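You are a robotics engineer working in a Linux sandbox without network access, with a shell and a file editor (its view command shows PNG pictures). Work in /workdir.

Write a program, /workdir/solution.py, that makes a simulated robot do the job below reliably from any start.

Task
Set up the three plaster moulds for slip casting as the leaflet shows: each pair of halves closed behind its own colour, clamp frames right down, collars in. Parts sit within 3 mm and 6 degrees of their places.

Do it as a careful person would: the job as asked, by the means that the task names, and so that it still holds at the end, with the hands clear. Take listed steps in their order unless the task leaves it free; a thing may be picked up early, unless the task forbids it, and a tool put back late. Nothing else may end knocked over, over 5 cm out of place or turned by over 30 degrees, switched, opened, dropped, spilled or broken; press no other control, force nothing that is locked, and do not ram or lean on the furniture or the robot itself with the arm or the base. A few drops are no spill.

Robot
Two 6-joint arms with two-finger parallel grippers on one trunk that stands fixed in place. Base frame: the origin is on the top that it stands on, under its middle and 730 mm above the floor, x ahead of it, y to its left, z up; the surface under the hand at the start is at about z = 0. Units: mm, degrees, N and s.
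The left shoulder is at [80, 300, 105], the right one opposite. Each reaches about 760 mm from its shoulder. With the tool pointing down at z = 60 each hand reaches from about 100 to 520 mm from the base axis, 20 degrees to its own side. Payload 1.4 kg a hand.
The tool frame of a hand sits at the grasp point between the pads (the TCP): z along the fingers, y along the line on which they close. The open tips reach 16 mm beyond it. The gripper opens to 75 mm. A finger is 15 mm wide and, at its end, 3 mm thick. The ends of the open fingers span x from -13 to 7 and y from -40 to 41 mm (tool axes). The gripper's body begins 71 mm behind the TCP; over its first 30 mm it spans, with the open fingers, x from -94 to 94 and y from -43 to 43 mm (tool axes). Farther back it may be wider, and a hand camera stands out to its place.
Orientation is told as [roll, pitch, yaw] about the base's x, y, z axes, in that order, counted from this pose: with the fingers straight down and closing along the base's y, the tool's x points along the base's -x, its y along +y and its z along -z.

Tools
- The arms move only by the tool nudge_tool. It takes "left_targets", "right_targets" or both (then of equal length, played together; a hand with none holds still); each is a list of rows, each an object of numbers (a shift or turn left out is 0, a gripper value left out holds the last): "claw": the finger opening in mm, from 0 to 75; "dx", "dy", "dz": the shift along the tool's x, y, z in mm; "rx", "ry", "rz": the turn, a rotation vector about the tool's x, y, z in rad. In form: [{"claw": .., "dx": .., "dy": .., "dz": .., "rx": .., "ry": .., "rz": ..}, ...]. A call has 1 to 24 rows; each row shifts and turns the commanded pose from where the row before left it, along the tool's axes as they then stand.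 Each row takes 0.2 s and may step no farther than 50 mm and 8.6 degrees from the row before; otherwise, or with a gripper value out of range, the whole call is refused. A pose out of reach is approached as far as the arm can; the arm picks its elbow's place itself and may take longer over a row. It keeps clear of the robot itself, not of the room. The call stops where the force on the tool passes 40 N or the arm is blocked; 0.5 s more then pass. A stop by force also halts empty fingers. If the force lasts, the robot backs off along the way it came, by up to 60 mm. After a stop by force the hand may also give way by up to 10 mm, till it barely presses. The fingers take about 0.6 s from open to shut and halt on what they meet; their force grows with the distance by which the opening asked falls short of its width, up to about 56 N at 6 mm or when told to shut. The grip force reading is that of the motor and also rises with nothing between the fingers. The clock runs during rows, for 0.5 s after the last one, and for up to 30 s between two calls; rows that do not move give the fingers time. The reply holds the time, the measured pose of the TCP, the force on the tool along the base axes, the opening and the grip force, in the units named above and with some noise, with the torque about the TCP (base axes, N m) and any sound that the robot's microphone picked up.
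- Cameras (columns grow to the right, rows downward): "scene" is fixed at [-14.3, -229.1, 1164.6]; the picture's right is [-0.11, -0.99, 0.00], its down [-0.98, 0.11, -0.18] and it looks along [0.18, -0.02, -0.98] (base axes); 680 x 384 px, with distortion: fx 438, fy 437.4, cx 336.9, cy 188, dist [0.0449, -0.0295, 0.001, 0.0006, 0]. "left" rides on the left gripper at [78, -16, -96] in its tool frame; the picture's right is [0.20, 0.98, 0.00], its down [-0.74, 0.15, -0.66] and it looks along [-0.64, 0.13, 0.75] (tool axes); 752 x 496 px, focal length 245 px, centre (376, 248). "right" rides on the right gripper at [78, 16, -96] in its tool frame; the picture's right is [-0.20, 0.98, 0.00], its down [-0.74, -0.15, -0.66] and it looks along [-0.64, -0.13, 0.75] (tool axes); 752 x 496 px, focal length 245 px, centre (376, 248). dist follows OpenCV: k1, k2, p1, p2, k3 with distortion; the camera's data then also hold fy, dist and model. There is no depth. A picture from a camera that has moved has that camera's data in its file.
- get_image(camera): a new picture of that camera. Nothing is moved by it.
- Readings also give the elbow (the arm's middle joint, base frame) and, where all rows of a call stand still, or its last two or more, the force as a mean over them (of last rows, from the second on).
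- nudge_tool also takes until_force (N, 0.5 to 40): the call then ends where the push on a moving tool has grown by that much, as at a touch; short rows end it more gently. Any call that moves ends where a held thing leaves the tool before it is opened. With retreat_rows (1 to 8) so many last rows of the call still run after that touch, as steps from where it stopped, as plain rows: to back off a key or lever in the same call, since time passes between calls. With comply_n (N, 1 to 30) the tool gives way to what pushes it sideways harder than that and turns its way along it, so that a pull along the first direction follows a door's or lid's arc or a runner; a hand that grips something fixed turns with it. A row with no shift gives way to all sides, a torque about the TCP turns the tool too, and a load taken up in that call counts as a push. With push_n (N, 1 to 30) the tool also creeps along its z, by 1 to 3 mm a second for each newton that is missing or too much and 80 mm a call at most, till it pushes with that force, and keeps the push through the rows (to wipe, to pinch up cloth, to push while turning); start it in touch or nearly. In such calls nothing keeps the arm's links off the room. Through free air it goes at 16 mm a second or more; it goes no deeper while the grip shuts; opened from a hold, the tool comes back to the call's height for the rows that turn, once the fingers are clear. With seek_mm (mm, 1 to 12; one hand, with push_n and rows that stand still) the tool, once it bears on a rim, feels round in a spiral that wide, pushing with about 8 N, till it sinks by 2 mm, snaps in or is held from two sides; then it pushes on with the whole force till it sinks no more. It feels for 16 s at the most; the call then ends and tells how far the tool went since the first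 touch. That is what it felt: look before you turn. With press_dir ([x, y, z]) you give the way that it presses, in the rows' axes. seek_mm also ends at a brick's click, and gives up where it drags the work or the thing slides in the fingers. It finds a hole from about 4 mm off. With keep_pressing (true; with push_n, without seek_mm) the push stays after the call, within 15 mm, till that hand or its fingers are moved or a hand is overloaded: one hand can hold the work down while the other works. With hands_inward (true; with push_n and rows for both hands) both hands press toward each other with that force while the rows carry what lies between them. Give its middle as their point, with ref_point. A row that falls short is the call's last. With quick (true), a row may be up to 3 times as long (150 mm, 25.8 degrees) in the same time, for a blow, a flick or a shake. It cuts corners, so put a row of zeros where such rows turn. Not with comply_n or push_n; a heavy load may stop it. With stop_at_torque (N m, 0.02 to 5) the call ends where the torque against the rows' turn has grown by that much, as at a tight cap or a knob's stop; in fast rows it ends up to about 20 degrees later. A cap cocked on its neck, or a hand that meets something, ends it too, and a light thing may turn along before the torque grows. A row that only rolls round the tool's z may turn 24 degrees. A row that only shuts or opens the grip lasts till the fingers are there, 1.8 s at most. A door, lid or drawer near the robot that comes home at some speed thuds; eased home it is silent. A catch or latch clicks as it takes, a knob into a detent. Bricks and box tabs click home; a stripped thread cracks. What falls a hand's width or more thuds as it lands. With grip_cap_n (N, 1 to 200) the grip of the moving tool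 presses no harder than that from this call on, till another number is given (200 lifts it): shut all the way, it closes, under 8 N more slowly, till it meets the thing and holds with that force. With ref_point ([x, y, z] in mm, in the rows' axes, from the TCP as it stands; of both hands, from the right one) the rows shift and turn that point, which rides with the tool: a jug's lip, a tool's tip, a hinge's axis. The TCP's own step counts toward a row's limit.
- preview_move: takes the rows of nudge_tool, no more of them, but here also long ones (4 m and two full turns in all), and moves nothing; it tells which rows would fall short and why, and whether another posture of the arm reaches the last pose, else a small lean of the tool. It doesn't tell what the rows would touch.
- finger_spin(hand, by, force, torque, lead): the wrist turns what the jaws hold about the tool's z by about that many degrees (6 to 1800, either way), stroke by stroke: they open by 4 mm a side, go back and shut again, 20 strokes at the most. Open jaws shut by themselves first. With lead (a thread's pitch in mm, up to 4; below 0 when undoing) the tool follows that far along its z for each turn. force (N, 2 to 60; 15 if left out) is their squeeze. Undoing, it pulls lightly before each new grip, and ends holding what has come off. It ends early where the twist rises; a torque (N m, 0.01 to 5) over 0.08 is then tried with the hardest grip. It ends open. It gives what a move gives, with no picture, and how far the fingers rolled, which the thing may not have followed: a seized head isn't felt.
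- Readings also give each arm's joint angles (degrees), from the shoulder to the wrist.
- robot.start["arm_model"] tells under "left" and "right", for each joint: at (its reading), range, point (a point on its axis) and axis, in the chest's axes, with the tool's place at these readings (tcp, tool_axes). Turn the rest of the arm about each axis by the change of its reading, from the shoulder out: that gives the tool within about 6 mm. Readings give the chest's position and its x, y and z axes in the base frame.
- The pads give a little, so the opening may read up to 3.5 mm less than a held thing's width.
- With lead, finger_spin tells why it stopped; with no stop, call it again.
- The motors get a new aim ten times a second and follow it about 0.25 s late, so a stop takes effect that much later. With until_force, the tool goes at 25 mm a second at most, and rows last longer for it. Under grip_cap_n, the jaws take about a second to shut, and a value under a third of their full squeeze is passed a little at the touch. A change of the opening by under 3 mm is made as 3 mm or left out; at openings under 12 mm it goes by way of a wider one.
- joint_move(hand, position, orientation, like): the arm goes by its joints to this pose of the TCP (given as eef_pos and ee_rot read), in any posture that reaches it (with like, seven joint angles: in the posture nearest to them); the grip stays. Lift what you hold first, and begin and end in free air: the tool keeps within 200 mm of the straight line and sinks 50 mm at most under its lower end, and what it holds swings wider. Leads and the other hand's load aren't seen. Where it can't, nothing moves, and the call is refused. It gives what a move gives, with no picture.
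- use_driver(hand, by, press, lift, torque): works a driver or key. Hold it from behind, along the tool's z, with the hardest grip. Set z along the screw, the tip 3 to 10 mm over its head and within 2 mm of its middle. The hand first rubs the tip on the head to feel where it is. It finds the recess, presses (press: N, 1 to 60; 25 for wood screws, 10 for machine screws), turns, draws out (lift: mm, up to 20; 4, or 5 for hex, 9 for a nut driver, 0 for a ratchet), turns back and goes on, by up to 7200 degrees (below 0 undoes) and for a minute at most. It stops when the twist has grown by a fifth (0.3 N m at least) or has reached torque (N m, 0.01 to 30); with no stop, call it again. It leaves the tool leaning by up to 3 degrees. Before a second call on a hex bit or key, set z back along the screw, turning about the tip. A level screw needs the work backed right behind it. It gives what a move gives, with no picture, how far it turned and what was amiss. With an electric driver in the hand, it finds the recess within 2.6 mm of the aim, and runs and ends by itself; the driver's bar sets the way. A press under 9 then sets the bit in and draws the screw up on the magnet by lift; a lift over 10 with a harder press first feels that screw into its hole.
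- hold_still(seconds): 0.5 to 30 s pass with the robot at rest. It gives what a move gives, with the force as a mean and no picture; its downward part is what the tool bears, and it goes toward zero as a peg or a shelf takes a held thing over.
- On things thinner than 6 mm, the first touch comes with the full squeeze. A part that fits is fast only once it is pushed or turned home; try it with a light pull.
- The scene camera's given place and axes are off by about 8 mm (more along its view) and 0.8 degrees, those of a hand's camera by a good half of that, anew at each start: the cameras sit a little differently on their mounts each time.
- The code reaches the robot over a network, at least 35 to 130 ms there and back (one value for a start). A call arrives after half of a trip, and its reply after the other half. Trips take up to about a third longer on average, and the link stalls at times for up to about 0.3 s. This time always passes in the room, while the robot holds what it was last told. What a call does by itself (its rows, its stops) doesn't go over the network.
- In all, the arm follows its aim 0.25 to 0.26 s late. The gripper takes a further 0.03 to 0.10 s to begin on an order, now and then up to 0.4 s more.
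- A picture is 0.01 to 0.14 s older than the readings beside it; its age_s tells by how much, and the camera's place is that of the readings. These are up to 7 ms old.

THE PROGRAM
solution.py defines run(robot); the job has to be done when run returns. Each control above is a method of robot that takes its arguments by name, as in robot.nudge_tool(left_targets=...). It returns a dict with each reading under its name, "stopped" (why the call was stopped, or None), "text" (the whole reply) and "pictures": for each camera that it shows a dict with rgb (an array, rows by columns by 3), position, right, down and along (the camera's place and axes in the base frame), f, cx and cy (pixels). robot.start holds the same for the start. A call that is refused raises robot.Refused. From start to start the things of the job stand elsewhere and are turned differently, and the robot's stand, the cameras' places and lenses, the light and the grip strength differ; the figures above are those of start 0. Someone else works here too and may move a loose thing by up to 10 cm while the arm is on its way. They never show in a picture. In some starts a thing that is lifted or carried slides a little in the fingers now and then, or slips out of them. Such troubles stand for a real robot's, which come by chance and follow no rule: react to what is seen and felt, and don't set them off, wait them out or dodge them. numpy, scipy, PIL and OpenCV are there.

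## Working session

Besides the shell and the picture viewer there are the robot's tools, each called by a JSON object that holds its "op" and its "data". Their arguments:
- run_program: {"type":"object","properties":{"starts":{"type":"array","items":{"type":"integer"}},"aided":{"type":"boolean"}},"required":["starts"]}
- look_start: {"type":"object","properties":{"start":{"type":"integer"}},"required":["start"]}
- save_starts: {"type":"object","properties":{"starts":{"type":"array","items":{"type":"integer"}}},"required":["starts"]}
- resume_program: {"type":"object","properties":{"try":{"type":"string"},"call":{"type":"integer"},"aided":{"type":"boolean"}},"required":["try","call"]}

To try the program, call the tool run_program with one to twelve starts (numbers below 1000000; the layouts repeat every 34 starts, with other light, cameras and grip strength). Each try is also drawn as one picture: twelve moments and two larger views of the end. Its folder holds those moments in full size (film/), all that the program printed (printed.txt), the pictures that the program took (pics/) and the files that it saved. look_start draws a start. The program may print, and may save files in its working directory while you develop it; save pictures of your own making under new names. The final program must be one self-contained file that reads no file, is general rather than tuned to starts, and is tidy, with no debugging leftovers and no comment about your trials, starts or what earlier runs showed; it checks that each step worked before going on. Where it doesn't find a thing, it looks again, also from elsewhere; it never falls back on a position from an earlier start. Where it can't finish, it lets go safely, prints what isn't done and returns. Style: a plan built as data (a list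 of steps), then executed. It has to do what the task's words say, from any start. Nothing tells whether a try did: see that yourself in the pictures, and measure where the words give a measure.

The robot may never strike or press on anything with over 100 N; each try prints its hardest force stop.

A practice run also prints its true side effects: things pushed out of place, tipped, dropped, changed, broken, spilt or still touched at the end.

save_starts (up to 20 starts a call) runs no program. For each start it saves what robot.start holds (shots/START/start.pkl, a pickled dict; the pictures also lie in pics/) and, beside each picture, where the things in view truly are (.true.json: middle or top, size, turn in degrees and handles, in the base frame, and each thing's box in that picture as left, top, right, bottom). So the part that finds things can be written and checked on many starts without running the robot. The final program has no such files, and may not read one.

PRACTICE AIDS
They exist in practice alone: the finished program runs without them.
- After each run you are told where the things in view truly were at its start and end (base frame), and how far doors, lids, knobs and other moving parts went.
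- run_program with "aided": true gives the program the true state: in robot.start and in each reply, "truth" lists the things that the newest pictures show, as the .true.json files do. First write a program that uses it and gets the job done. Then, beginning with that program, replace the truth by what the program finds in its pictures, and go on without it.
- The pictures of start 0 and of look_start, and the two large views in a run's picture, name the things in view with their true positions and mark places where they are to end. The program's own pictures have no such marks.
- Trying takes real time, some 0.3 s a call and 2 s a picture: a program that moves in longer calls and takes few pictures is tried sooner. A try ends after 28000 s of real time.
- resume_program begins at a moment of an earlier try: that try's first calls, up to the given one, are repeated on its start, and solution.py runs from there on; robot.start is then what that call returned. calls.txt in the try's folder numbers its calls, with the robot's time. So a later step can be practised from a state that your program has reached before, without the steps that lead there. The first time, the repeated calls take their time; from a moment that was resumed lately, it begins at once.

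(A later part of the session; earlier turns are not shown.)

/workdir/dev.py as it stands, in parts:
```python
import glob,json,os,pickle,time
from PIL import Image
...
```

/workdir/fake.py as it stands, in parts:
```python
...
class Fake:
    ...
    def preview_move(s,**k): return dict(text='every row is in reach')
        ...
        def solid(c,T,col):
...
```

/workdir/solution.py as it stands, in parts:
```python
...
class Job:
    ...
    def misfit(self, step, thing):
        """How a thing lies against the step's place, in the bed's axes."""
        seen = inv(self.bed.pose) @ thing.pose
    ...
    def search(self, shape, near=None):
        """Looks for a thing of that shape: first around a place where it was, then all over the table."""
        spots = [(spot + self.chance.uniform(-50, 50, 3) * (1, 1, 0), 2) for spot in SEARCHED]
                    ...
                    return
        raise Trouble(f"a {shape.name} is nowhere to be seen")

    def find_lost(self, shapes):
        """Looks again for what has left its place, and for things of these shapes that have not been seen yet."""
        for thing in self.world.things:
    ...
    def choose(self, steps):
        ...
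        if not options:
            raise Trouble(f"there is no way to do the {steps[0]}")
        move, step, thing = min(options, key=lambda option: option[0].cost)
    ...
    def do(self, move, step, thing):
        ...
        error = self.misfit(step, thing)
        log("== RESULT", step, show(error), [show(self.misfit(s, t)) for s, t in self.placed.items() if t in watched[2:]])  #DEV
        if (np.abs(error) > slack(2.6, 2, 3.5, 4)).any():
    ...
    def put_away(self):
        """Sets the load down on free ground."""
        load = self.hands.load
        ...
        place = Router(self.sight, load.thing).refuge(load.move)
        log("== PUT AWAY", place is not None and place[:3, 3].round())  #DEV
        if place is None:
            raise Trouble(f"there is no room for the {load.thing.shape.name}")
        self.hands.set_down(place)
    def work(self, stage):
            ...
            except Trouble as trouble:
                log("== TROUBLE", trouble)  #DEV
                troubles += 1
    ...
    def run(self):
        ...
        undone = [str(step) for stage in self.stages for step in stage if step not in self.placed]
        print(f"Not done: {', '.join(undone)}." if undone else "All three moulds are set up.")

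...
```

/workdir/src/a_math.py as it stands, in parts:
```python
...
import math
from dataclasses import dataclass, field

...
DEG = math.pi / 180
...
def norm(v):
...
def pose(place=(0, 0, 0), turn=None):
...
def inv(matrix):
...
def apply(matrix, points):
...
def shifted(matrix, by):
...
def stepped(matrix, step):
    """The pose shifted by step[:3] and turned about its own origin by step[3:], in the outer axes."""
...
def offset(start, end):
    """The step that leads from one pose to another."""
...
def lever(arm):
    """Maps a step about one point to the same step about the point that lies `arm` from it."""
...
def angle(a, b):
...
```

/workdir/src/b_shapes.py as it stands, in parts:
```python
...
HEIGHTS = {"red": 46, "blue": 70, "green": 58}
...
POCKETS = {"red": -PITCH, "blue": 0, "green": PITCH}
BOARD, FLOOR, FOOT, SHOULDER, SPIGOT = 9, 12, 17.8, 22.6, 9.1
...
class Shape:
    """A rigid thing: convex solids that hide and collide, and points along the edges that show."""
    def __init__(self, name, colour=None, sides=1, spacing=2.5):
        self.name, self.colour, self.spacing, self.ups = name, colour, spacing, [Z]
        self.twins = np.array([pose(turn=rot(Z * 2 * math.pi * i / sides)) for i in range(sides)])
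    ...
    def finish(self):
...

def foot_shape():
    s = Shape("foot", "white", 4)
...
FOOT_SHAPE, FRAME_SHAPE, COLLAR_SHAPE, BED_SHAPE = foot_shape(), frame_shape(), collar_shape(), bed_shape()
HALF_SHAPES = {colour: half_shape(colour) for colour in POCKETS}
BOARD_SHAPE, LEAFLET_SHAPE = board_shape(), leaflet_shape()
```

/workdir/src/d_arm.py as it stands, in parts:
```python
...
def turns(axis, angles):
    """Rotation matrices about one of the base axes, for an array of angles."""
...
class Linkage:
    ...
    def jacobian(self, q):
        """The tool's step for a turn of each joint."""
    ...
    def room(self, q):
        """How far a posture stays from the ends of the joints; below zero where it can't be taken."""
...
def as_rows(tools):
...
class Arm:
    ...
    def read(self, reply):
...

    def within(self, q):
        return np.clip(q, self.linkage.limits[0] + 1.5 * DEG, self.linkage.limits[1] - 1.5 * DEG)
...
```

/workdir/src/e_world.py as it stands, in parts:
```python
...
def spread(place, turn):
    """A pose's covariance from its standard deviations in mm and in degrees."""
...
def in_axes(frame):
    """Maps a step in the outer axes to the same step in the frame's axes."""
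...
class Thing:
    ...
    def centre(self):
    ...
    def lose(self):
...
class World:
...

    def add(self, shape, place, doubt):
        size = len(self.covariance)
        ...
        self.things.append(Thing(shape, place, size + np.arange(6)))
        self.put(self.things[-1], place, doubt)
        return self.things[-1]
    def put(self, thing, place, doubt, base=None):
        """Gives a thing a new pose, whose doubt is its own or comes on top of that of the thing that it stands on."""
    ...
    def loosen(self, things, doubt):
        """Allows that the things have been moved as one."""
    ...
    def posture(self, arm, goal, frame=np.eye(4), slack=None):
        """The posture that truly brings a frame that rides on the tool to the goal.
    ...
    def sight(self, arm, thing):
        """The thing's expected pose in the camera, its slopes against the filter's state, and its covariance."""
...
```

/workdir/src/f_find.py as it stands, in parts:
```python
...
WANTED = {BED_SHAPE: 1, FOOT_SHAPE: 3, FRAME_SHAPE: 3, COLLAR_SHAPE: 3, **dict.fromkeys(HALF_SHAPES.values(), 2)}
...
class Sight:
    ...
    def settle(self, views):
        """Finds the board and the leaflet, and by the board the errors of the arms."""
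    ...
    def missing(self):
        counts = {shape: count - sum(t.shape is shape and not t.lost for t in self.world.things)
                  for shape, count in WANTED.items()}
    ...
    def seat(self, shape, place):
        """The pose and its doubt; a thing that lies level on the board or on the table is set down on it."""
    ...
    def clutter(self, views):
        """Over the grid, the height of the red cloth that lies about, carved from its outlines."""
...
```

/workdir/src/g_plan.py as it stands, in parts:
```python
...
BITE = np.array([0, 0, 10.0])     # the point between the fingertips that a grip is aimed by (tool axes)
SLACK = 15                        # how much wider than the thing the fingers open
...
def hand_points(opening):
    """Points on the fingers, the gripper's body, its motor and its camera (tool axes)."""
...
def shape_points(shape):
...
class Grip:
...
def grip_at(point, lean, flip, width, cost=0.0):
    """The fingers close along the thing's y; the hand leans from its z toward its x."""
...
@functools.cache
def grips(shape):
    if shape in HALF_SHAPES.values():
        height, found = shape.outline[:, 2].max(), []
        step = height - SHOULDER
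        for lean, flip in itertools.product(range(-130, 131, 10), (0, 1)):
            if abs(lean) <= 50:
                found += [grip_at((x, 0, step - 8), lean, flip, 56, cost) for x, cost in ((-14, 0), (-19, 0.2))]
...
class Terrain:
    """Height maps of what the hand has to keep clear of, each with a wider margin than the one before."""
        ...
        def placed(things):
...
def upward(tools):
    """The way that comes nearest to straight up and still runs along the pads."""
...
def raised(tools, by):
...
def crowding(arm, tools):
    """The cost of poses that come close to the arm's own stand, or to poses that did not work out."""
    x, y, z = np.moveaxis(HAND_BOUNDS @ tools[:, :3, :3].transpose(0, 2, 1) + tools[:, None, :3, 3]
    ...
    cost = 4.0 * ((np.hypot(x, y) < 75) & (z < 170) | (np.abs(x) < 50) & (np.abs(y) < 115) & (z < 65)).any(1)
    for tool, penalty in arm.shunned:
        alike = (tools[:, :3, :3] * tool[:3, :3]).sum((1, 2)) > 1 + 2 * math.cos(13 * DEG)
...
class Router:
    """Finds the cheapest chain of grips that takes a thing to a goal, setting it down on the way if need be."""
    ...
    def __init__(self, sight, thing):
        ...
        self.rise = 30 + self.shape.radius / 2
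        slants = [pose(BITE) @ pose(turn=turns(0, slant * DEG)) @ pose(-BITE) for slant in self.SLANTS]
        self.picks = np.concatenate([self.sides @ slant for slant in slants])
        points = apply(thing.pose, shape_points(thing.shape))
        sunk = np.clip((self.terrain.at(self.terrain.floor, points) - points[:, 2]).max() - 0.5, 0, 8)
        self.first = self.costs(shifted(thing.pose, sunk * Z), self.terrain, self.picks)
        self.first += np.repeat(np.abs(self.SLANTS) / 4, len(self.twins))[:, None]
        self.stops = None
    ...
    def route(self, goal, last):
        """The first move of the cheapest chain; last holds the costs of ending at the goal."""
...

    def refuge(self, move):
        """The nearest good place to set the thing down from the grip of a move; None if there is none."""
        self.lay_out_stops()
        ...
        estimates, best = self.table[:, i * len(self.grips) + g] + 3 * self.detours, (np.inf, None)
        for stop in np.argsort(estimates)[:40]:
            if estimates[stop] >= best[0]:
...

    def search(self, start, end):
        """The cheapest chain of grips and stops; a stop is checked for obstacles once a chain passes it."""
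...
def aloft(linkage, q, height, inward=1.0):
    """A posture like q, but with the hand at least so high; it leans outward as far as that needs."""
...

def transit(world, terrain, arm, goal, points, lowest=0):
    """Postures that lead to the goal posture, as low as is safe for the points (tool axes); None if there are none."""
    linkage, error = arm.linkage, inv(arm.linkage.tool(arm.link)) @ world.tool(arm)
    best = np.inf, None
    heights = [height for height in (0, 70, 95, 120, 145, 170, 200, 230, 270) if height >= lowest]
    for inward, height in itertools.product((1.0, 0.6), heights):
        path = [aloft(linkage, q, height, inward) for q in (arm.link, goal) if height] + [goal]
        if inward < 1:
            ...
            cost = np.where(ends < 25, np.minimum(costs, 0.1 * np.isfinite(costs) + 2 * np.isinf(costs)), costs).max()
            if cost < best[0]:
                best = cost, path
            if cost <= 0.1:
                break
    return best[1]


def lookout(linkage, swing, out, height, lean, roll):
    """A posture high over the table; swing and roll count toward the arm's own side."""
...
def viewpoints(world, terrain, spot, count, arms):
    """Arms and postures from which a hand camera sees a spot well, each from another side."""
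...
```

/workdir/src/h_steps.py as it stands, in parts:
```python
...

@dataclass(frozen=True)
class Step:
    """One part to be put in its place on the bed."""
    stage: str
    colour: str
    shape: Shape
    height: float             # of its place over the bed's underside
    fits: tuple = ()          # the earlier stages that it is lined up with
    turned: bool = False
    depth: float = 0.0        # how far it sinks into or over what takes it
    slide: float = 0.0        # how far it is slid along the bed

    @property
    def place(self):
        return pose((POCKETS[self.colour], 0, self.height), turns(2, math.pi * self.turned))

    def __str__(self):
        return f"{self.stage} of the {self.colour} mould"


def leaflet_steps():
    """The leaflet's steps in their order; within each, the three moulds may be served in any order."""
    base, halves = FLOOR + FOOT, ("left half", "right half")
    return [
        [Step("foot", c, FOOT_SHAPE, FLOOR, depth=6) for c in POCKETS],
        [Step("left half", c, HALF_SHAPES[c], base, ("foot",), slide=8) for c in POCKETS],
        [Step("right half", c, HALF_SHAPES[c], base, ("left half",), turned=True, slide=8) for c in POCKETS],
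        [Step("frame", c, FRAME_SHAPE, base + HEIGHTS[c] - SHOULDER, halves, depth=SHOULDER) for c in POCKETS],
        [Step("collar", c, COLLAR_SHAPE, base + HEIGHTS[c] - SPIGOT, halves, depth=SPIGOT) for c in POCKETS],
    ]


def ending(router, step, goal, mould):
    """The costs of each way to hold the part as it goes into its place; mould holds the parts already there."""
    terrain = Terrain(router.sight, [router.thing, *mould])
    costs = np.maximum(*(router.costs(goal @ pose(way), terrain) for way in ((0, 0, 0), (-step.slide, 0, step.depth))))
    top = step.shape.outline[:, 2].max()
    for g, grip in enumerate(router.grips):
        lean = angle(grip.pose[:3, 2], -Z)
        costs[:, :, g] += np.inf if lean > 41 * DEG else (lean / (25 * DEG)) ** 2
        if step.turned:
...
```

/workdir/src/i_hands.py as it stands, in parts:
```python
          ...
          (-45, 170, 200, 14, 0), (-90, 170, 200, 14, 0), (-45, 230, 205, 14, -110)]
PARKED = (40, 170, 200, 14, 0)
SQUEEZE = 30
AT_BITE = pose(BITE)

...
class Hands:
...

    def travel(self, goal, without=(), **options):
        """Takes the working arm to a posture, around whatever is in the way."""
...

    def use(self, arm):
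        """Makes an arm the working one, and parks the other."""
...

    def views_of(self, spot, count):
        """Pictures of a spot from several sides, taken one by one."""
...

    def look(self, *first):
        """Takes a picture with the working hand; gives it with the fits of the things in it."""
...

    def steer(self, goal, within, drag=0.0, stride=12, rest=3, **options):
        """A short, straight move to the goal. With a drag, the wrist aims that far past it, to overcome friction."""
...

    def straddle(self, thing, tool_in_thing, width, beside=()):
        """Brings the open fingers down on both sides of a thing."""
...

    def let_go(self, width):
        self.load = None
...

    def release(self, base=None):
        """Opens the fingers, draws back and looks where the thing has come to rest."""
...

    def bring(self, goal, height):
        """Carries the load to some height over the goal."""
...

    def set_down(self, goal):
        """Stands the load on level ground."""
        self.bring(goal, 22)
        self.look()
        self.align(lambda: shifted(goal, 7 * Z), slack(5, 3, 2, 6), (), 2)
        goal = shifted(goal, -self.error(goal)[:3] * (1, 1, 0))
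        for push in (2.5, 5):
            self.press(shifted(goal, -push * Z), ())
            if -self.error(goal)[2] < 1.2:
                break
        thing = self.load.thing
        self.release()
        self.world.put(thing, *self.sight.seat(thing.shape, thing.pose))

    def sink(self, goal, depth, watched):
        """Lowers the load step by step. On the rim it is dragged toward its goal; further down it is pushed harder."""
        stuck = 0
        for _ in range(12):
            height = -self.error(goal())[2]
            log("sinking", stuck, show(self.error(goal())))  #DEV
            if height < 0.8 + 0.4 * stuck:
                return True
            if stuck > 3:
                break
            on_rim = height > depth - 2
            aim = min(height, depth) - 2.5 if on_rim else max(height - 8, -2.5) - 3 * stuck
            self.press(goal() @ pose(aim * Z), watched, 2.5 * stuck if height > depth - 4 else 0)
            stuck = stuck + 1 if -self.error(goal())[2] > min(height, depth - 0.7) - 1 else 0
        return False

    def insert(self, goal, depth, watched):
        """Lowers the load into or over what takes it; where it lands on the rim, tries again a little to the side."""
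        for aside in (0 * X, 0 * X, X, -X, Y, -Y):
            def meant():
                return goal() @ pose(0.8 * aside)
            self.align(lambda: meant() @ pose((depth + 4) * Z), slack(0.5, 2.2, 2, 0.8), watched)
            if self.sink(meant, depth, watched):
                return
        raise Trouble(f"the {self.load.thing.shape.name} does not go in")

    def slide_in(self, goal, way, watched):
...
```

```bash
cd /workdir && cat > sub.py <<'E'
def sub(f,a,b,n=1):
    f='/workdir/src/'+[x for x in __import__('os').listdir('/workdir/src') if x.startswith(f)][0] if len(f)==1 else f
    s=open(f).read();assert s.count(a)>=1,(f,a);assert n!=1 or s.count(a)==1,(f,a,s.count(a));open(f,'w').write(s.replace(a,b))
def between(f,a,b,new):
    f='/workdir/src/'+[x for x in __import__('os').listdir('/workdir/src') if x.startswith(f)][0] if len(f)==1 else f
    s=open(f).read();assert s.count(a)==1,(f,a,s.count(a));i=s.index(a);j=s.index(b,i+1) if b else len(s);open(f,'w').write(s[:i]+new+s[j:])
E
sed -i 's/^import glob,json,os,pickle,time/import glob,json,os,pickle,time\nKEEP=1/' dev.py
python - <<'E'
exec(open('sub.py').read())
# shapes
sub('b',"self.name, self.colour, self.spacing, self.ups = name, colour, spacing, [Z]","self.name, self.colour, self.spacing, self.ups, self.parts = name, colour, spacing, [Z], [self]")
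sub('b','''def foot_shape():''','''def pair_shape(colour):
    """Two halves, closed; it has the left one's axes."""
    s, half, mirror = Shape(f"{colour} pair", "white"), HALF_SHAPES[colour], np.diag([-1.0, -1.0, 1.0])
    for corners in half.corners:
        s.solid(np.vstack([corners, corners @ mirror]))
    for turn in (np.eye(3), mirror):
        s.rows += [np.r_[(row[:12].reshape(4, 3) @ turn).ravel(), row[12]] for row in half.rows if row[0] < 0]
        s.patches += [(colour, corners @ turn, face @ turn) for _, corners, face in half.patches]
    s.parts = [half, half]
    return s.finish()


def foot_shape():''')
sub('b',"BOARD_SHAPE, LEAFLET_SHAPE =","PAIR_SHAPES = {colour: pair_shape(colour) for colour in POCKETS}\nBOARD_SHAPE, LEAFLET_SHAPE =")
# finding
sub('f',"count - sum(t.shape is shape and not t.lost for t in self.world.things)","count - sum(t.shape.parts.count(shape) for t in self.world.things if not t.lost)")
# plan
sub('g','''def grips(shape):
''','''def grips(shape):
    if shape in PAIR_SHAPES.values():
        point, along = (0, 0, shape.outline[:, 2].max() - 10), pose(turn=turns(2, math.pi / 2))
        return [Grip(along @ grip_at(point, lean, flip, 50).pose, 50, 0.0)
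                for lean, flip in itertools.product(range(-40, 41, 10), (0, 1))]
''')
sub('g','''        slants = [pose(BITE) @ pose(turn=turns(0, slant * DEG)) @ pose(-BITE) for slant in self.SLANTS]
        self.picks = np.concatenate([self.sides @ slant for slant in slants])
''','''        slants = self.SLANTS[:1 if len(self.shape.parts) > 1 else None]
        self.picks = np.concatenate([self.sides @ pose(BITE, turns(0, slant * DEG)) @ pose(-BITE) for slant in slants])
''')
sub('g',"np.repeat(np.abs(self.SLANTS) / 4,","np.repeat(np.abs(slants) / 4,")
sub('g','''    def search(self, start, end):''','''    def removal(self):
        """A move that takes the thing out of the way; None if there is none."""
        move = self.route(self.thing.pose, np.zeros((2, 1, len(self.grips))))
        place = move and self.refuge(move, 70)
        return None if place is None else replace(move, goal=place, final=False)

    def search(self, start, end):''')
sub('g','''    def refuge(self, move):
        """The nearest good place to set the thing down from the grip of a move; None if there is none."""''','''    def refuge(self, move, away=0):
        """The nearest good place, so far away at least, to set the thing down from a move's grip; or None."""''')
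sub('g','''        for stop in np.argsort(estimates)[:40]:''','''        estimates[self.detours < away / 1000] = np.inf
        for stop in np.argsort(estimates)[:40]:''')
sub('a',"from dataclasses import dataclass, field","from dataclasses import dataclass, field, replace")
sub('g','''    """The cost of poses that come close to the arm's own stand, or to poses that did not work out."""''','''    """The cost of poses that come close to either arm's stand, or to poses that did not work out."""''')
sub('g','''    for tool, penalty in arm.shunned:''','''    cost += 4.0 * (np.hypot(x, y + 2 * arm.linkage.base[1]) < 110).any(1)
    for tool, penalty in arm.shunned:''')
sub('g','''def transit(world, terrain, arm, goal, points, lowest=0):
    """Postures that lead to the goal posture, as low as is safe for the points (tool axes); None if there are none."""''','''def transits(world, terrain, arm, goal, points, lowest=0):
    """Paths to the goal posture that are safe for the points (tool axes); the low and clear ones come first."""''')
sub('g','''    best = np.inf, None
    heights = [height for height in (0, 70, 95, 120, 145, 170, 200, 230, 270) if height >= lowest]
    for inward, height in itertools.product((1.0, 0.6), heights):
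''','''    ways, tight = itertools.product((1.0, 0.6), (0, 70, 95, 120, 145, 170, 200, 230, 270)), []
    for inward, height in sorted(ways, key=lambda way: way[1] < lowest):
''')
sub('g','''            if cost < best[0]:
                best = cost, path
            if cost <= 0.1:
                break
    return best[1]
''','''            if cost <= 0.1:
                yield path
            elif np.isfinite(cost):
                tight.append((cost, path))
    yield from (path for _, path in sorted(tight, key=lambda option: option[0]))
''')
# steps
between('h','@dataclass(frozen=True)','def ending(','''@dataclass(frozen=True)
class Step:
    """One part to be put in its place on the bed; without a part, a last look at a mould."""
    stage: str
    colour: str
    shape: Shape = None
    height: float = 0.0       # of its place over the bed's underside
    fits: str = ""            # the earlier stage that it is lined up with
    follows: float = 1.0      # how far it follows that part, rather than the bed
    turned: bool = False
    depth: float = 0.0        # how far it sinks into or over what takes it
    play: float = np.inf      # how far it can lie to the side in there
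    slide: float = 0.0        # how far it is slid along the bed
    gap: float = 0.0          # and how much of that way is left for when the pair is closed

    @property
    def place(self):
        return pose((POCKETS[self.colour], 0, self.height), turns(2, math.pi * self.turned))

    def __str__(self):
        return f"{self.stage} of the {self.colour} mould"


def leaflet_steps():
    """The leaflet's steps in their order; within each, the three moulds may be served in any order."""
    base = FLOOR + FOOT
    return [
        [Step("foot", c, FOOT_SHAPE, FLOOR, depth=6, play=1) for c in POCKETS],
        [Step("left half", c, HALF_SHAPES[c], base, "foot", 0.5, slide=8, gap=0.9) for c in POCKETS],
        [Step("right half", c, HALF_SHAPES[c], base, "left half", turned=True, slide=9, gap=2.4) for c in POCKETS],
        [Step("closed pair", c, PAIR_SHAPES[c], base, "foot", 0.5) for c in POCKETS],
        [Step("frame", c, FRAME_SHAPE, base + HEIGHTS[c] - SHOULDER, "closed pair", depth=SHOULDER, play=0.75)
         for c in POCKETS],
        [Step("collar", c, COLLAR_SHAPE, base + HEIGHTS[c] - SPIGOT, "closed pair", depth=SPIGOT, play=1)
         for c in POCKETS],
        [Step("check", c) for c in POCKETS],
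    ]


''')
# hands
sub('i',"PARKED = (40, 170, 200, 14, 0)\nSQUEEZE = 30\n","PARKED = (45, 270, 205, 14, 0)\nSQUEEZES = (30, 56)\n")
between('i','    def travel(self','    def use(self','''    def travel(self, goal, **options):
        """Takes the working arm to a posture, around whatever is in the way."""
        arm, other = sorted(self.arms, key=lambda arm: arm is not self.arm)
        points = hand_points(round(arm.opening / 5) * 5)
        if self.load:
            points = np.vstack([points, apply(self.load.pose, shape_points(self.load.thing.shape))])
        paths = transits(self.world, Terrain(self.sight, (), other), arm, goal, points, 0 if self.load else 120)
        path = next((path for path in paths if "would meet" not in arm.preview(path, options.get("claw"))), None)
        if path is None:
            raise NoWay("there is no free way")
        log("travel", arm.hand, [arm.linkage.tool(q)[:3, 3].round() for q in path])  #DEV
        self.go([q for q in path for _ in range(2)], stride=32 if self.load else 45, **options)

    def permits(self, arm, tool, opening):
        """Whether the arm can take a pose without meeting the robot's own body; if not, it shuns that pose."""
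        q = self.world.posture(arm, shifted(tool, -7 * Z))
        path = [*(aloft(arm.linkage, end, 200, 0) for end in (arm.aim, q)), aloft(arm.linkage, q, 120), q]
        text = arm.preview(path, min(75, opening))
        if "body" in text and "last pose" in text:
            log("== shun", arm.hand, tool[:3, 3].round())  #DEV
            arm.shunned.append((tool, np.inf))
            return False
        return True

''')
sub('d','''    def within(self, q):''','''    def preview(self, path, claw=None):
        """What the robot says of a path of postures, without moving."""
        knots, count = [self.aim, *path], 24 // len(path)
        legs = [np.linspace(a, b, count, endpoint=False) for a, b in zip(knots, knots[1:])]
        rows = as_rows(self.linkage.tool(np.vstack([*legs, path[-1]])))
        if claw is not None:
            rows[0]["claw"] = float(claw)
        text = self.robot.preview_move(**{f"{self.hand}_targets": rows})["text"]
        if "short" in text: log("preview", text[:300])  #DEV
        return text

    def within(self, q):''')
between('i','    def views_of(self','    def look(self','''    def views_of(self, spot, count, *first):
        """Looks at a spot from several sides, one by one."""
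        stands = viewpoints(self.world, Terrain(self.sight), spot, count, [self.arm] if self.load else self.arms)
        for arm, q in sorted(stands, key=lambda stand: stand[0] is not self.arm):
            with contextlib.suppress(NoWay):
                self.use(arm)
                self.travel(q, claw=None if self.load else 75, rest=2)
                yield self.look(*first)

''')
between('i','    def straddle(self','    def let_go(self','''    def straddle(self, thing, tool_in_thing, width):
        """Brings the open fingers down on both sides of a thing."""
        def goal(height=0.0):
            return raised(thing.pose @ tool_in_thing, height) @ AT_BITE

        def clear():
            return ((apply(thing.pose, thing.shape.outline) - goal()[:3, 3]) @ upward(goal())).max() + 10

        high, self.aimed = goal(clear() + 45), thing.pose @ tool_in_thing
        q = self.world.posture(self.arm, high, AT_BITE)
        if self.arm.linkage.room(q) < 3 * DEG or norm(offset(self.world.tool(self.arm, q) @ AT_BITE, high)) > 1:
            q = aloft(self.arm.linkage, self.world.posture(self.arm, goal(), AT_BITE), high[2, 3] + 8)
        self.travel(q, claw=min(75, width + SLACK), rest=2)
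        self.confirm(thing, spread((4, 4, 0.2), (0.2, 0.2, 4)))
        self.steer(goal(clear() + 6), None, stride=20)
        self.confirm(thing, spread((1.5, 1.5, 0.2), (0.2, 0.2, 1.5)))
        if not self.align(lambda: goal(clear() + 6), slack(2.5, 6, 3, 3), [thing], 3):
            raise Trouble(f"the fingers can't be brought over the {thing.shape.name}")
        self.steer(goal(1), None)
        self.confirm(thing, spread((1, 1, 0.2), (0.2, 0.2, 1)))
        within = slack(0.9, 2, 2, 1.2) if len(thing.shape.parts) > 1 else slack(1.4, 1.6, 3, 2.5)
        if not self.align(goal, within, [thing], 3):
            raise Trouble(f"the fingers don't get down beside the {thing.shape.name}")

    def grasp(self, thing, move):
        """Takes hold of a thing; the fingers' opening tells whether they have it, and whether a pair is closed."""
        self.use(move.arm)
        self.straddle(thing, move.pick, move.grip.width)
        meant = move.twin @ move.grip.pose @ AT_BITE
        strayed = in_axes(meant) @ offset(meant, inv(thing.pose) @ self.world.tool(self.arm) @ AT_BITE)
        for squeeze in SQUEEZES:
            self.go([self.arm.link], claw=0, rest=4, free=False, grip_cap_n=squeeze)
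            log("closed", self.arm.opening, show(strayed))  #DEV
            if -6 < self.arm.opening - move.grip.width < (0.3 if len(thing.shape.parts) > 1 else 2.5):
                held = move.grip.pose @ AT_BITE @ stepped(np.eye(4), strayed * (1, 0, 1, 0, 1, 0)) @ inv(AT_BITE)
                self.load, thing.absent = Load(thing, move, inv(held)), True
                return
        self.let_go(move.grip.width)
        thing.lose()
        raise Trouble(f"the {thing.shape.name} was not gripped well")

    def lift(self):
        self.rise(28, rest=2)
        self.look()

''')
between('i','    def release(self','    def bring(self','''    def release(self, place, doubt, base=None):
        """Opens the fingers, draws back and looks whether the thing has come to rest where it should."""
        thing, tool = self.load.thing, self.world.tool(self.arm)
        self.world.put(thing, place, doubt, base)
        self.let_go(self.load.width)
        self.rise(apply(thing.pose, thing.shape.outline)[:, 2].max() - apply(tool, BITE)[2] + 25, rest=2)
        self.aimed = None
        self.confirm(thing, spread(0.1, 0.1))

''')
between('i','    def set_down(self',None,'''    def set_down(self, goal):
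        """Stands the load on level ground."""
        self.bring(goal, 22)
        self.look()
        self.align(lambda: shifted(goal, 7 * Z), slack(5, 3, 2, 6), (), 2)
        goal = shifted(goal, -self.error(goal)[:3] * (1, 1, 0))
        for push in (2.5, 5):
            self.press(shifted(goal, -push * Z), ())
            if self.height(goal) < 1.2:
                break
        thing = self.load.thing
        self.release(self.world.tool(self.arm) @ self.load.pose, spread((1.5, 1.5, 2), 2.5))
        self.world.put(thing, *self.sight.seat(thing.shape, thing.pose))

    def arc(self):
        """The load's step as the shoulder alone lowers it by a millimetre, and the shoulder's turn for that."""
        arm = self.world.tool(self.arm)[:3, :3] @ self.frame[:3, 3]
        slope = lever(arm) @ self.arm.linkage.jacobian(self.arm.q)[:, 1]
        return slope / -slope[2], 1 / -slope[2]

    def poise(self, goal, watched, tilt, highest):
        """Holds the load a little over the goal, just where the shoulder alone would lower it there."""
        def over():
            height = self.height(goal())
            return stepped(goal(), -self.arc()[0] * (height if 1.5 < height < highest else (1.5 + highest) / 2))

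        self.align(over, slack(0.55, 1.4, tilt, 0.8), watched, 5)

    def dip(self, by, watched):
        """Lowers the load by the shoulder alone: the other joints stay at rest, so that it does not stray."""
        q = self.arm.link
        q[1] += by * self.arc()[1]
        log("dip", round(by, 1))  #DEV
        self.go([q], stride=4, rest=2, free=False)
        self.look(*watched)

    def land(self, goal, within, watched):
        """Stands the load on its foot; where it comes down too far off, lifts it and tries again."""
        for attempt in range(5):
            log("landing", attempt, show(in_axes(goal()) @ self.error(goal())))  #DEV
            if (np.abs(self.error(goal())) < slack(within, 1.3, 2.5, 1.5) * (1 + max(0, attempt - 1) / 4)).all():
                return
            if attempt < 4:
                self.poise(goal, watched, 1.5, 4.5)
                self.dip(self.height(goal()) + 2.5, watched)
                if self.height(goal()) > 1.2:
                    self.dip(self.height(goal()) + 4, watched)
        raise Trouble(f"the {self.load.thing.shape.name} does not come down in its place")

    def sink(self, goal, depth, watched):
        """Lowers the load step by step. On the rim it is dragged toward its goal; further down it is pushed harder."""
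        self.dip(self.height(goal()) - depth + 5.5, watched)
        before, stuck = depth - 1.5, 0
        for _ in range(10):
            height = self.height(goal())
            stuck, before = stuck + 1 if height > before - 1 else 0, height
            log("sinking", stuck, show(self.error(goal())))  #DEV
            if height < 1 + 0.8 * stuck and height < depth / 2:
                return True
            if stuck > 2:
                break
            if height > depth - 3:
                self.press(goal() @ pose((height - 3 - 2 * stuck) * Z), watched, 2 * stuck)
            else:
                self.press(goal() @ pose((max(height - 8, -2.5) - 3 * stuck) * Z), watched)
        return False

    def insert(self, goal, depth, watched):
        """Lowers the load into or over what takes it; where it lands on the rim, tries again a little to the side."""
        for aside in (0 * X, 0 * X, X, -X, Y, -Y):
            def meant():
                return goal() @ pose(0.8 * aside)
            self.poise(lambda: meant() @ pose(depth * Z), watched, 2, 6)
            if self.sink(meant, depth, watched):
                return
        raise Trouble(f"the {self.load.thing.shape.name} does not go in")
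''')
sub('i','''    def steer(self''','''    def height(self, goal):
        return -self.error(goal)[2]

    def steer(self''')
E
cat > src/j_job.py <<'E'


# ---------------------------------------------------------------- the job

SEARCHED = [np.array([x, y, 20.0]) for x in (60, 230, 400) for y in range(-500, 501, 200)]
LEVEL = np.array([1, 1, 0, 0, 0, 1])


class Job:
    PATIENCE = 8                      # troubles without getting any further, before it gives up

    def __init__(self, robot, stages):
        self.hands, self.stages = Hands(robot), stages
        self.world, self.sight = self.hands.world, self.hands.sight
        self.done, self.placed, self.doubted = set(), {}, set()
        self.chance = np.random.default_rng(0)

    @property
    def bed(self):
        return next(thing for thing in self.world.things if thing.shape is BED_SHAPE)

    def step(self, stage, colour):
        return next((s for steps in self.stages for s in steps if (s.stage, s.colour) == (stage, colour)), None)

    def mould(self, colour):
        return [thing for step, thing in self.placed.items() if step.colour == colour]

    def loose(self):
        return [thing for thing in self.world.things if thing.shape.radius < 100 and not thing.absent
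                and thing not in self.placed.values()]

    def strays(self):
        """The loose things that lie on the bed, the topmost first."""
        back, bounds = inv(self.bed.pose), np.ptp(BED_SHAPE.outline[:, :2], axis=0) / 2 + 5
        return sorted((t for t in self.loose() if (np.abs(apply(back, t.centre) - BED_SHAPE.centre)[:2] < bounds).all()),
                      key=lambda t: -t.centre[2])

    def misfit(self, step, thing, place=None):
        """How a thing lies against the step's place, in the bed's axes."""
        seen = inv(self.bed.pose) @ (thing.pose if place is None else place)
        errors = np.array([offset(step.place, seen @ twin) for twin in thing.shape.twins])
        return errors[np.abs(errors[:, 5]).argmin()] * (1, 1, 1, 1, 1, thing.shape is not COLLAR_SHAPE)

    def sits(self, step, thing):
        """Whether a thing is in the step's place; a half may still have some way to go."""
        error = self.misfit(step, thing)
        return not thing.lost and norm(error[:2]) < 2.7 + 2 * bool(step.gap) and -4 < error[2] < 2.6 \
            and norm(error[3:5]) < 4.5 * DEG and abs(error[5]) < 4.5 * DEG

    def goal(self, step):
        """The step's place, lined up with the part that it has to fit."""
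        other = self.step(step.fits, step.colour)
        shift = step.follows * LEVEL * self.misfit(other, self.placed[other]) if other else np.zeros(6)
        return self.bed.pose @ stepped(step.place, shift) @ pose(-step.gap * X)

    def take_stock(self):
        views = self.hands.survey()
        self.sight.settle(views)
        self.sight.take_stock(views)
        self.sight.cloth = self.sight.clutter(views)
        log_scene(self)  #DEV

    def search(self, shape, near=None):
        """Looks for a thing of that shape: first around a place where it was, then all over the table."""
        spots = [(spot + self.chance.uniform(-50, 50, 3) * (1, 1, 0), 2) for spot in SEARCHED]
        if near is not None:
            spots = [(np.r_[near[:2], 20], 5), *sorted(spots, key=lambda spot: norm(spot[0] - near))]
        views, wanted = [], self.sight.missing()[shape]
        for spot, count in spots:
            for view, _ in self.hands.views_of(spot, count):
                views = views[-11:] + [view]
                if len(views) > 1:
                    self.sight.take_stock(views, len(views) > 3)
                if self.sight.missing().get(shape, 0) < wanted:
                    log_scene(self)  #DEV
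                    return
        raise Trouble(f"a {shape.name} is nowhere to be seen")

    def find_lost(self, shapes):
        """Looks again for what has left its place, and for things of these shapes that have not been seen yet."""
        for thing in self.loose():
            if thing.misses > 2:
                thing.lose()
        for thing in list(self.world.things):
            if thing.lost and thing.shape in WANTED:
                log("== LOST", thing.shape.name, thing.centre.round())  #DEV
                riders = {rider: inv(thing.pose) @ rider.pose for rider in self.placed.values() if thing is self.bed}
                for rider in riders:
                    rider.absent = True
                self.search(thing.shape, thing.centre)
                for rider, place in riders.items():
                    self.world.put(rider, thing.pose @ place, spread((1.5, 1.5, 0.2), (0.2, 0.2, 2)), thing)
        for shape in (BED_SHAPE, *shapes):
            if shape in self.sight.missing():
                self.search(shape)

    def join(self, step):
        """From now on, the two halves of a mould count as one thing."""
        halves = {s: self.placed.pop(s) for s in list(self.placed) if s.colour == step.colour and s.gap}
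        middle = LEVEL * np.mean([self.misfit(*half) for half in halves.items()], 0)
        self.world.things = [thing for thing in self.world.things if thing not in halves.values()]
        self.world.add(step.shape, self.bed.pose @ stepped(step.place, middle), spread((1, 1, 0.3), 0.5), self.bed)

    def split(self, pair):
        """A pair that did not close or has come apart counts as two halves again; the right one has to be set anew."""
        colour = pair.shape.patches[0][0]
        log("== SPLIT", colour)  #DEV
        self.world.things.remove(pair)
        for step in (self.step("left half", colour), self.step("right half", colour)):
            place = pair.pose @ pose(turn=step.place[:3, :3]) @ pose(-X)
            self.placed[step] = self.world.add(step.shape, place, spread((2, 2, 0.5), (0.5, 0.5, 3)), self.bed)
        self.undo(step)
        self.doubted.add(colour)

    def undo(self, step):
        """Strikes off a step, and the later ones of the same mould."""
        log("== UNDO", step)  #DEV
        order = [other for steps in self.stages for other in steps if other.colour == step.colour]
        for other in order[order.index(step):]:
            if self.placed.pop(other, None) or not other.gap:
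                self.done.discard(other)

    def inspect(self, colour):
        """Looks at a mould from two sides, and strikes off the steps whose parts are not in their places."""
        spot = apply(self.bed.pose, (POCKETS[colour], 0, 50))
        things = self.mould(colour) + [thing for thing in self.strays() if norm((thing.centre - spot)[:2]) < 50]
        self.world.loosen([self.bed, *self.placed.values()], spread((2, 2, 0.1), (0.05, 0.05, 0.7)))
        uppers = [thing for thing in things if thing.shape is not FOOT_SHAPE] or things
        if uppers:
            self.world.loosen(uppers, spread((1.5, 1.5, 0.1), (0.1, 0.1, 2)))
        for thing in uppers:
            self.world.loosen([thing], spread((0.4, 0.4, 0.8), 0.5))
        looks = [fits for _, fits in self.hands.views_of(spot, 2, self.bed, *uppers)]
        if not looks:
            raise Trouble(f"the {colour} mould can't be looked at")
        for thing in uppers:
            if max((fits[thing].support for fits in looks if thing in fits), default=1) < 0.45:
                thing.lose()
        self.doubted.discard(colour)
        for step, thing in list(self.placed.items()):
            if step.colour == colour: log("== SEEN", step, show(self.misfit(step, thing)), [round(f[thing].support, 2) for f in looks if thing in f])  #DEV
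            if thing in uppers and step in self.done and not self.sits(step, thing):
                self.undo(step)

    def choose(self, steps):
        """The cheapest next move for any of the steps, with its thing and its step; or one that clears the way."""
        strays, shapes, options = self.strays(), [step.shape for step in steps], []
        wanted = [thing for thing in strays or self.loose() if thing.shape in shapes]
        blocking = [thing for thing in strays if thing not in wanted
                    or sum(norm((thing.centre - other.centre)[:2]) < 60 for other in strays) > 1]
        for thing in () if blocking else wanted:
            router = Router(self.sight, thing)
            for step in (step for step in steps if step.shape is thing.shape):
                goal = self.bed.pose @ step.place
                options.append((router.route(goal, ending(router, step, goal, self.mould(step.colour))), thing, step))
        if not any(move for move, _, _ in options):
            blocking = blocking[:1] or [thing for thing in self.loose() if any(
                0 < norm(thing.centre - other.centre) < 100 for other in wanted)]
            options = [(Router(self.sight, thing).removal(), thing, None) for thing in blocking]
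        if not any(move for move, _, _ in options):
            raise Trouble(f"there is no way to do the {steps[0]}")
        move, thing, step = min((option for option in options if option[0]), key=lambda option: option[0].cost)
        ends = thing.pose @ move.pick, move.goal @ move.grip.pose
        if all(self.hands.permits(move.arm, tool, move.grip.width + SLACK) for tool in ends):
            return move, thing, step
        return self.choose(steps)

    def do(self, move, thing, step):
        hands, bed, riders = self.hands, self.bed, list(self.placed.values())
        log("== DO", step or thing.shape.name, move.arm.hand, move.final, round(move.cost, 1), thing.centre.round(), round(angle(move.grip.pose[:3, 2], -Z) / DEG))  #DEV
        hands.grasp(thing, move)
        if not move.final:
            hands.lift()
            return hands.set_down(move.goal)
        side = min(thing.shape.twins, key=lambda twin: norm(offset(bed.pose @ step.place @ twin, move.goal)[3:]))
        watched = [bed, *self.mould(step.colour)]

        def goal():
            return self.goal(step) @ side

        if (np.abs(hands.error(goal())) < slack(6, 6, 10, 10)).all():
            hands.look(*watched)
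        else:
            hands.lift()
            hands.bring(goal() @ pose(-step.slide * X), max(step.depth + 16, 22))
            hands.confirm(bed, spread((2, 2, 0.1), (0.05, 0.05, 0.7)), riders)
            if step.slide:
                hands.align(lambda: goal() @ pose((-step.slide / 3, 0, 3.5)), slack(2, 2, 2, 2), watched, 1)
        self.doubted.add(step.colour)
        if step.depth:
            hands.insert(goal, step.depth, watched)
        else:
            hands.land(goal, 1.4 if step.gap else 1.0, watched)
        self.world.loosen([bed, *riders], spread((0.7, 0.7, 0.05), (0.02, 0.02, 0.3)))
        for rider in watched[2:]:
            self.world.loosen([rider], spread((1, 1, 0.05), (0.05, 0.05, 1)))
        aside = np.clip(-in_axes(goal()) @ hands.error(goal()), -step.play, step.play)
        hands.release(goal() @ stepped(np.eye(4), LEVEL * aside), spread((1, 1, 1.2), (1, 1, 1.5)), bed)
        log("== RESULT", step, show(self.misfit(step, thing)), [show(self.misfit(s, t)) for s, t in self.placed.items() if t in watched[2:]])  #DEV
        self.done.add(step)
        self.placed[step] = thing
        if all(self.sits(other, part) for other, part in self.placed.items() if other.colour == step.colour):
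            self.doubted.discard(step.colour)
            seated = bed.pose @ stepped(step.place, LEVEL * self.misfit(step, thing))
            self.world.put(thing, seated, spread((0.8, 0.8, 0.3), (0.3, 0.3, 1.2)), bed)

    def put_away(self):
        """Sets the load down on free ground."""
        load = self.hands.load
        load.thing.pose = self.world.tool(self.hands.arm) @ load.pose
        place = Router(self.sight, load.thing).refuge(load.move)
        log("== PUT AWAY", place is not None and place[:3, 3].round())  #DEV
        if place is None:
            raise Trouble(f"there is no room for the {load.thing.shape.name}")
        self.hands.set_down(place)

    def advance(self, steps):
        """Does the next thing toward these steps, or puts right what a trouble has left."""
        for pair in [thing for thing in self.world.things if thing.lost and len(thing.shape.parts) > 1]:
            self.split(pair)
        if self.hands.load and not self.bed.lost:
            return self.put_away()
        if self.doubted and not self.bed.lost:
            return self.inspect(min(self.doubted))
        self.find_lost({step.shape for step in steps})
        if self.hands.load:
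            return None
        if not steps[0].shape:
            self.done.add(steps[0])
            return self.doubted.add(steps[0].colour)
        for step in steps:
            if len(step.shape.parts) > 1 and all(thing.shape is not step.shape for thing in self.world.things):
                self.join(step)
        return self.do(*self.choose(steps))

    def open_steps(self):
        """What is left of the first stage that is not done."""
        return next(filter(None, ([step for step in steps if step not in self.done] for steps in self.stages)), [])

    def run(self):
        self.take_stock()
        troubles = furthest = 0
        while (self.open_steps() or self.doubted) and troubles < self.PATIENCE:
            before = len(self.done)
            try:
                self.advance(self.open_steps())
                troubles += len(self.done) < before
            except Trouble as trouble:
                log("== TROUBLE", trouble)  #DEV
                troubles += 1
                self.hands.back_off()
            if len(self.done) > furthest:
                troubles, furthest = 0, len(self.done)
        with contextlib.suppress(Trouble):
            if self.hands.load:
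                self.put_away()
            self.hands.use(None)
        undone = [str(step) for stage in self.stages for step in stage if step not in self.done]
        print(f"Not done: {', '.join(undone)}." if undone else "All three moulds are set up.")


def run(robot):
    Job(robot, leaflet_steps()).run()
E
python - <<'E'
exec(open('/workdir/sub.py').read())
sub('e','''    def add(self, shape, place, doubt):''','''    def add(self, shape, place, doubt, base=None):''')
sub('e',"self.put(self.things[-1], place, doubt)","self.put(self.things[-1], place, doubt, base)")
E
cat fake.py | sed -n 1,56p | cut -c1-220; tail -12 fake.py | cut -c1-200
```

```text
# crude offline robot for code-path tests: fake.py start [slip_prob] [move_prob]
import sys
exec(open('/workdir/common.py').read())
COL={'white':(225,222,212),'orange':(225,120,35),'dark':(48,52,58),'wood':(205,175,115),'brown':(140,108,88),'red':(200,45,45),'green':(45,160,70),'blue':(50,90,200)}
class Refused(Exception): pass
class Fake:
    Refused=Refused
    def __init__(s,st,slip=0,move=0):
        r=f'/workdir/runs/009_start{st}';s.start=survey_run(r)[0].start;s.rng=np.random.default_rng(1);s.slip,s.move=slip,move
        sc=pickle.load(open(f'/workdir/scenes/{st}.pkl','rb'))
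        names={x.name:x for x in [*WANTED,BOARD_SHAPE,LEAFLET_SHAPE]}
        s.things=[[names[n],T.copy()] for n,T in sc['things']]
        s.L={h:Linkage(s.start['arm_model'][h],np.array(s.start['chest position'])) for h in HANDS}
        s.q={h:s.L[h].joints(s.start[f'{h}_joint angles']) for h in HANDS};s.cmd={h:s.L[h].tool(s.q[h]) for h in HANDS}
        s.mount={h:Arm(s,h).mount for h in HANDS};s.open={h:75. for h in HANDS};s.held={};s.clock=0
        s.nom={h:inv(s.cmd[h])@Picture(s.start['pictures'][h]).camera for h in HANDS}
        s.w=World([Arm(s,h) for h in HANDS])
    def true(s,h):
        a=s.w.arms[HANDS.index(h)];return s.w.tool(a,s.q[h])
    def reply(s):
        r=dict(stopped=None,text='',clock=s.clock)
        for h in HANDS:
            T=s.L[h].tool(s.q[h]);a=np.zeros(7);a[JOINTS]=(s.q[h]*s.L[h].signs+ZERO)/DEG
            r.update({f'{h}_grip_width':s.open[h],f'{h}_contact_force':[0,0,0],f'{h}_finger_force':0,f'{h}_eef_pos':T[:3,3],f'{h}_joint angles':a,f'{h}_ee_rot':Rotation.from_matrix(T[:3,:3]@TOOL_DOWN).as_euler('xyz',degr
        return r
    def nudge_tool(s,**k):
        for h in HANDS:
            rows=k.get(f'{h}_targets',[]);assert len(rows)<=24
            for row in rows:
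                v=np.array([row.get(n,0) for n in('dx','dy','dz','rx','ry','rz')]);assert norm(v[:3])<=50 and norm(v[3:])<=8.6*DEG,v
                s.cmd[h]=s.cmd[h]@pose(v[:3],rot(v[3:]));q=s.L[h].solve(s.cmd[h]);assert s.L[h].room(q)>0,q/DEG
                b=np.array([.33,1.05,.85,.58,.63,.58])*DEG;s.q[h]=np.clip(s.q[h],q-b,q+b)
                T=s.true(h)
                if h in s.held:
                    t,G=s.held[h];t[1]=T@G
                    if s.rng.random()<s.slip: s.drop(h,True);s.open[h]=0;print('FAKE slip');return dict(s.reply(),stopped='left')
                if 'claw' in row:
                    if row['claw']<5:
                        s.open[h]=0.;t=min(s.things,key=lambda t:norm(apply(t[1],t[0].centre)-T[:3,3]) if t[0].radius<100 else 1e9)
                        if norm(apply(t[1],t[0].centre)-T[:3,3])<45:
                            G=inv(T)@t[1]
                            if t[0] is not COLLAR_SHAPE: ax=max([X,-X,Y,-Y],key=lambda a:G[1,:3]@a);c=apply(G,t[0].centre);G=pose(c)@pose(turn=aligning(G[:3,:3]@ax,Y))@pose(-c)@G
                            G[1,3]-=apply(G,t[0].centre)[1];s.held[h]=t,G;s.open[h]=np.ptp(apply(G,t[0].outline)[:,1])-2;t[1]=T@G
                    else:
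                        s.open[h]=row['claw']
                        if h in s.held: s.drop(h)
        s.clock+=.5+.2*max(len(k.get(f'{h}_targets',[])) for h in HANDS)
        if s.rng.random()<s.move:
            t=s.things[s.rng.integers(len(s.things))]
            if t[0].radius<100 and t[1][2,3]<15 and not any(t is x[0] for x in s.held.values()):
                for _ in range(30):
                    T=stepped(t[1],np.r_[s.rng.uniform(-70,70,2),0,0,0,s.rng.uniform(-1,1)])
                    if on_board(s.things[0][1],T[:3,3])>40 and all(o is t or o[0] is BOARD_SHAPE or np.linalg.norm(apply(o[1],shape_points(o[0]))[:,:2]-T[:2,3],axis=1).min()>55 for o in s.things): T[2,3]=9+t[1][2,3]-appl
        return s.reply()
    def preview_move(s,**k): return dict(text='every row is in reach')
    def drop(s,h,slip=False):
                if eye@pl[:3]+pl[3]>0 and len(P)>2: face(apply(T,P),np.array(col)*(.72+.28*(T[:3,:3]@pl[:3])@light))
        for sh,T in s.things:
            for c in sh.corners: solid(c,T,COL[sh.colour])
            for col,P,n in sh.patches: face(apply(T,P),COL[col],1.002)
            if sh is COLLAR_SHAPE: face(apply(T,drum([(16.8,26)],20)),(20,22,26),1.002)
        for c in gripper_solids(round(s.open[h]))[:-1]: solid(c,s.true(h),(30,30,30))
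        im=cv2.resize(im,(752,496),interpolation=cv2.INTER_AREA);N=s.L[h].tool(s.q[h])@s.nom[h]
        s.last=im.clip(0,255).astype(np.uint8)
        return dict(pictures={h:dict(rgb=s.last,f=245,cx=376,cy=248,position=N[:3,3],right=N[:3,0],down=N[:3,1],along=N[:3,2])})
_F={};_all_steps=leaflet_steps
if __name__=='__main__':
    a=sys.argv[1:]+[0,0];os.makedirs('/tmp/f'+a[0],exist_ok=True);os.chdir('/tmp/f'+a[0]);R=Fake(int(a[0]),float(a[1]),float(a[2]));run(R);print('clock',R.clock)
```

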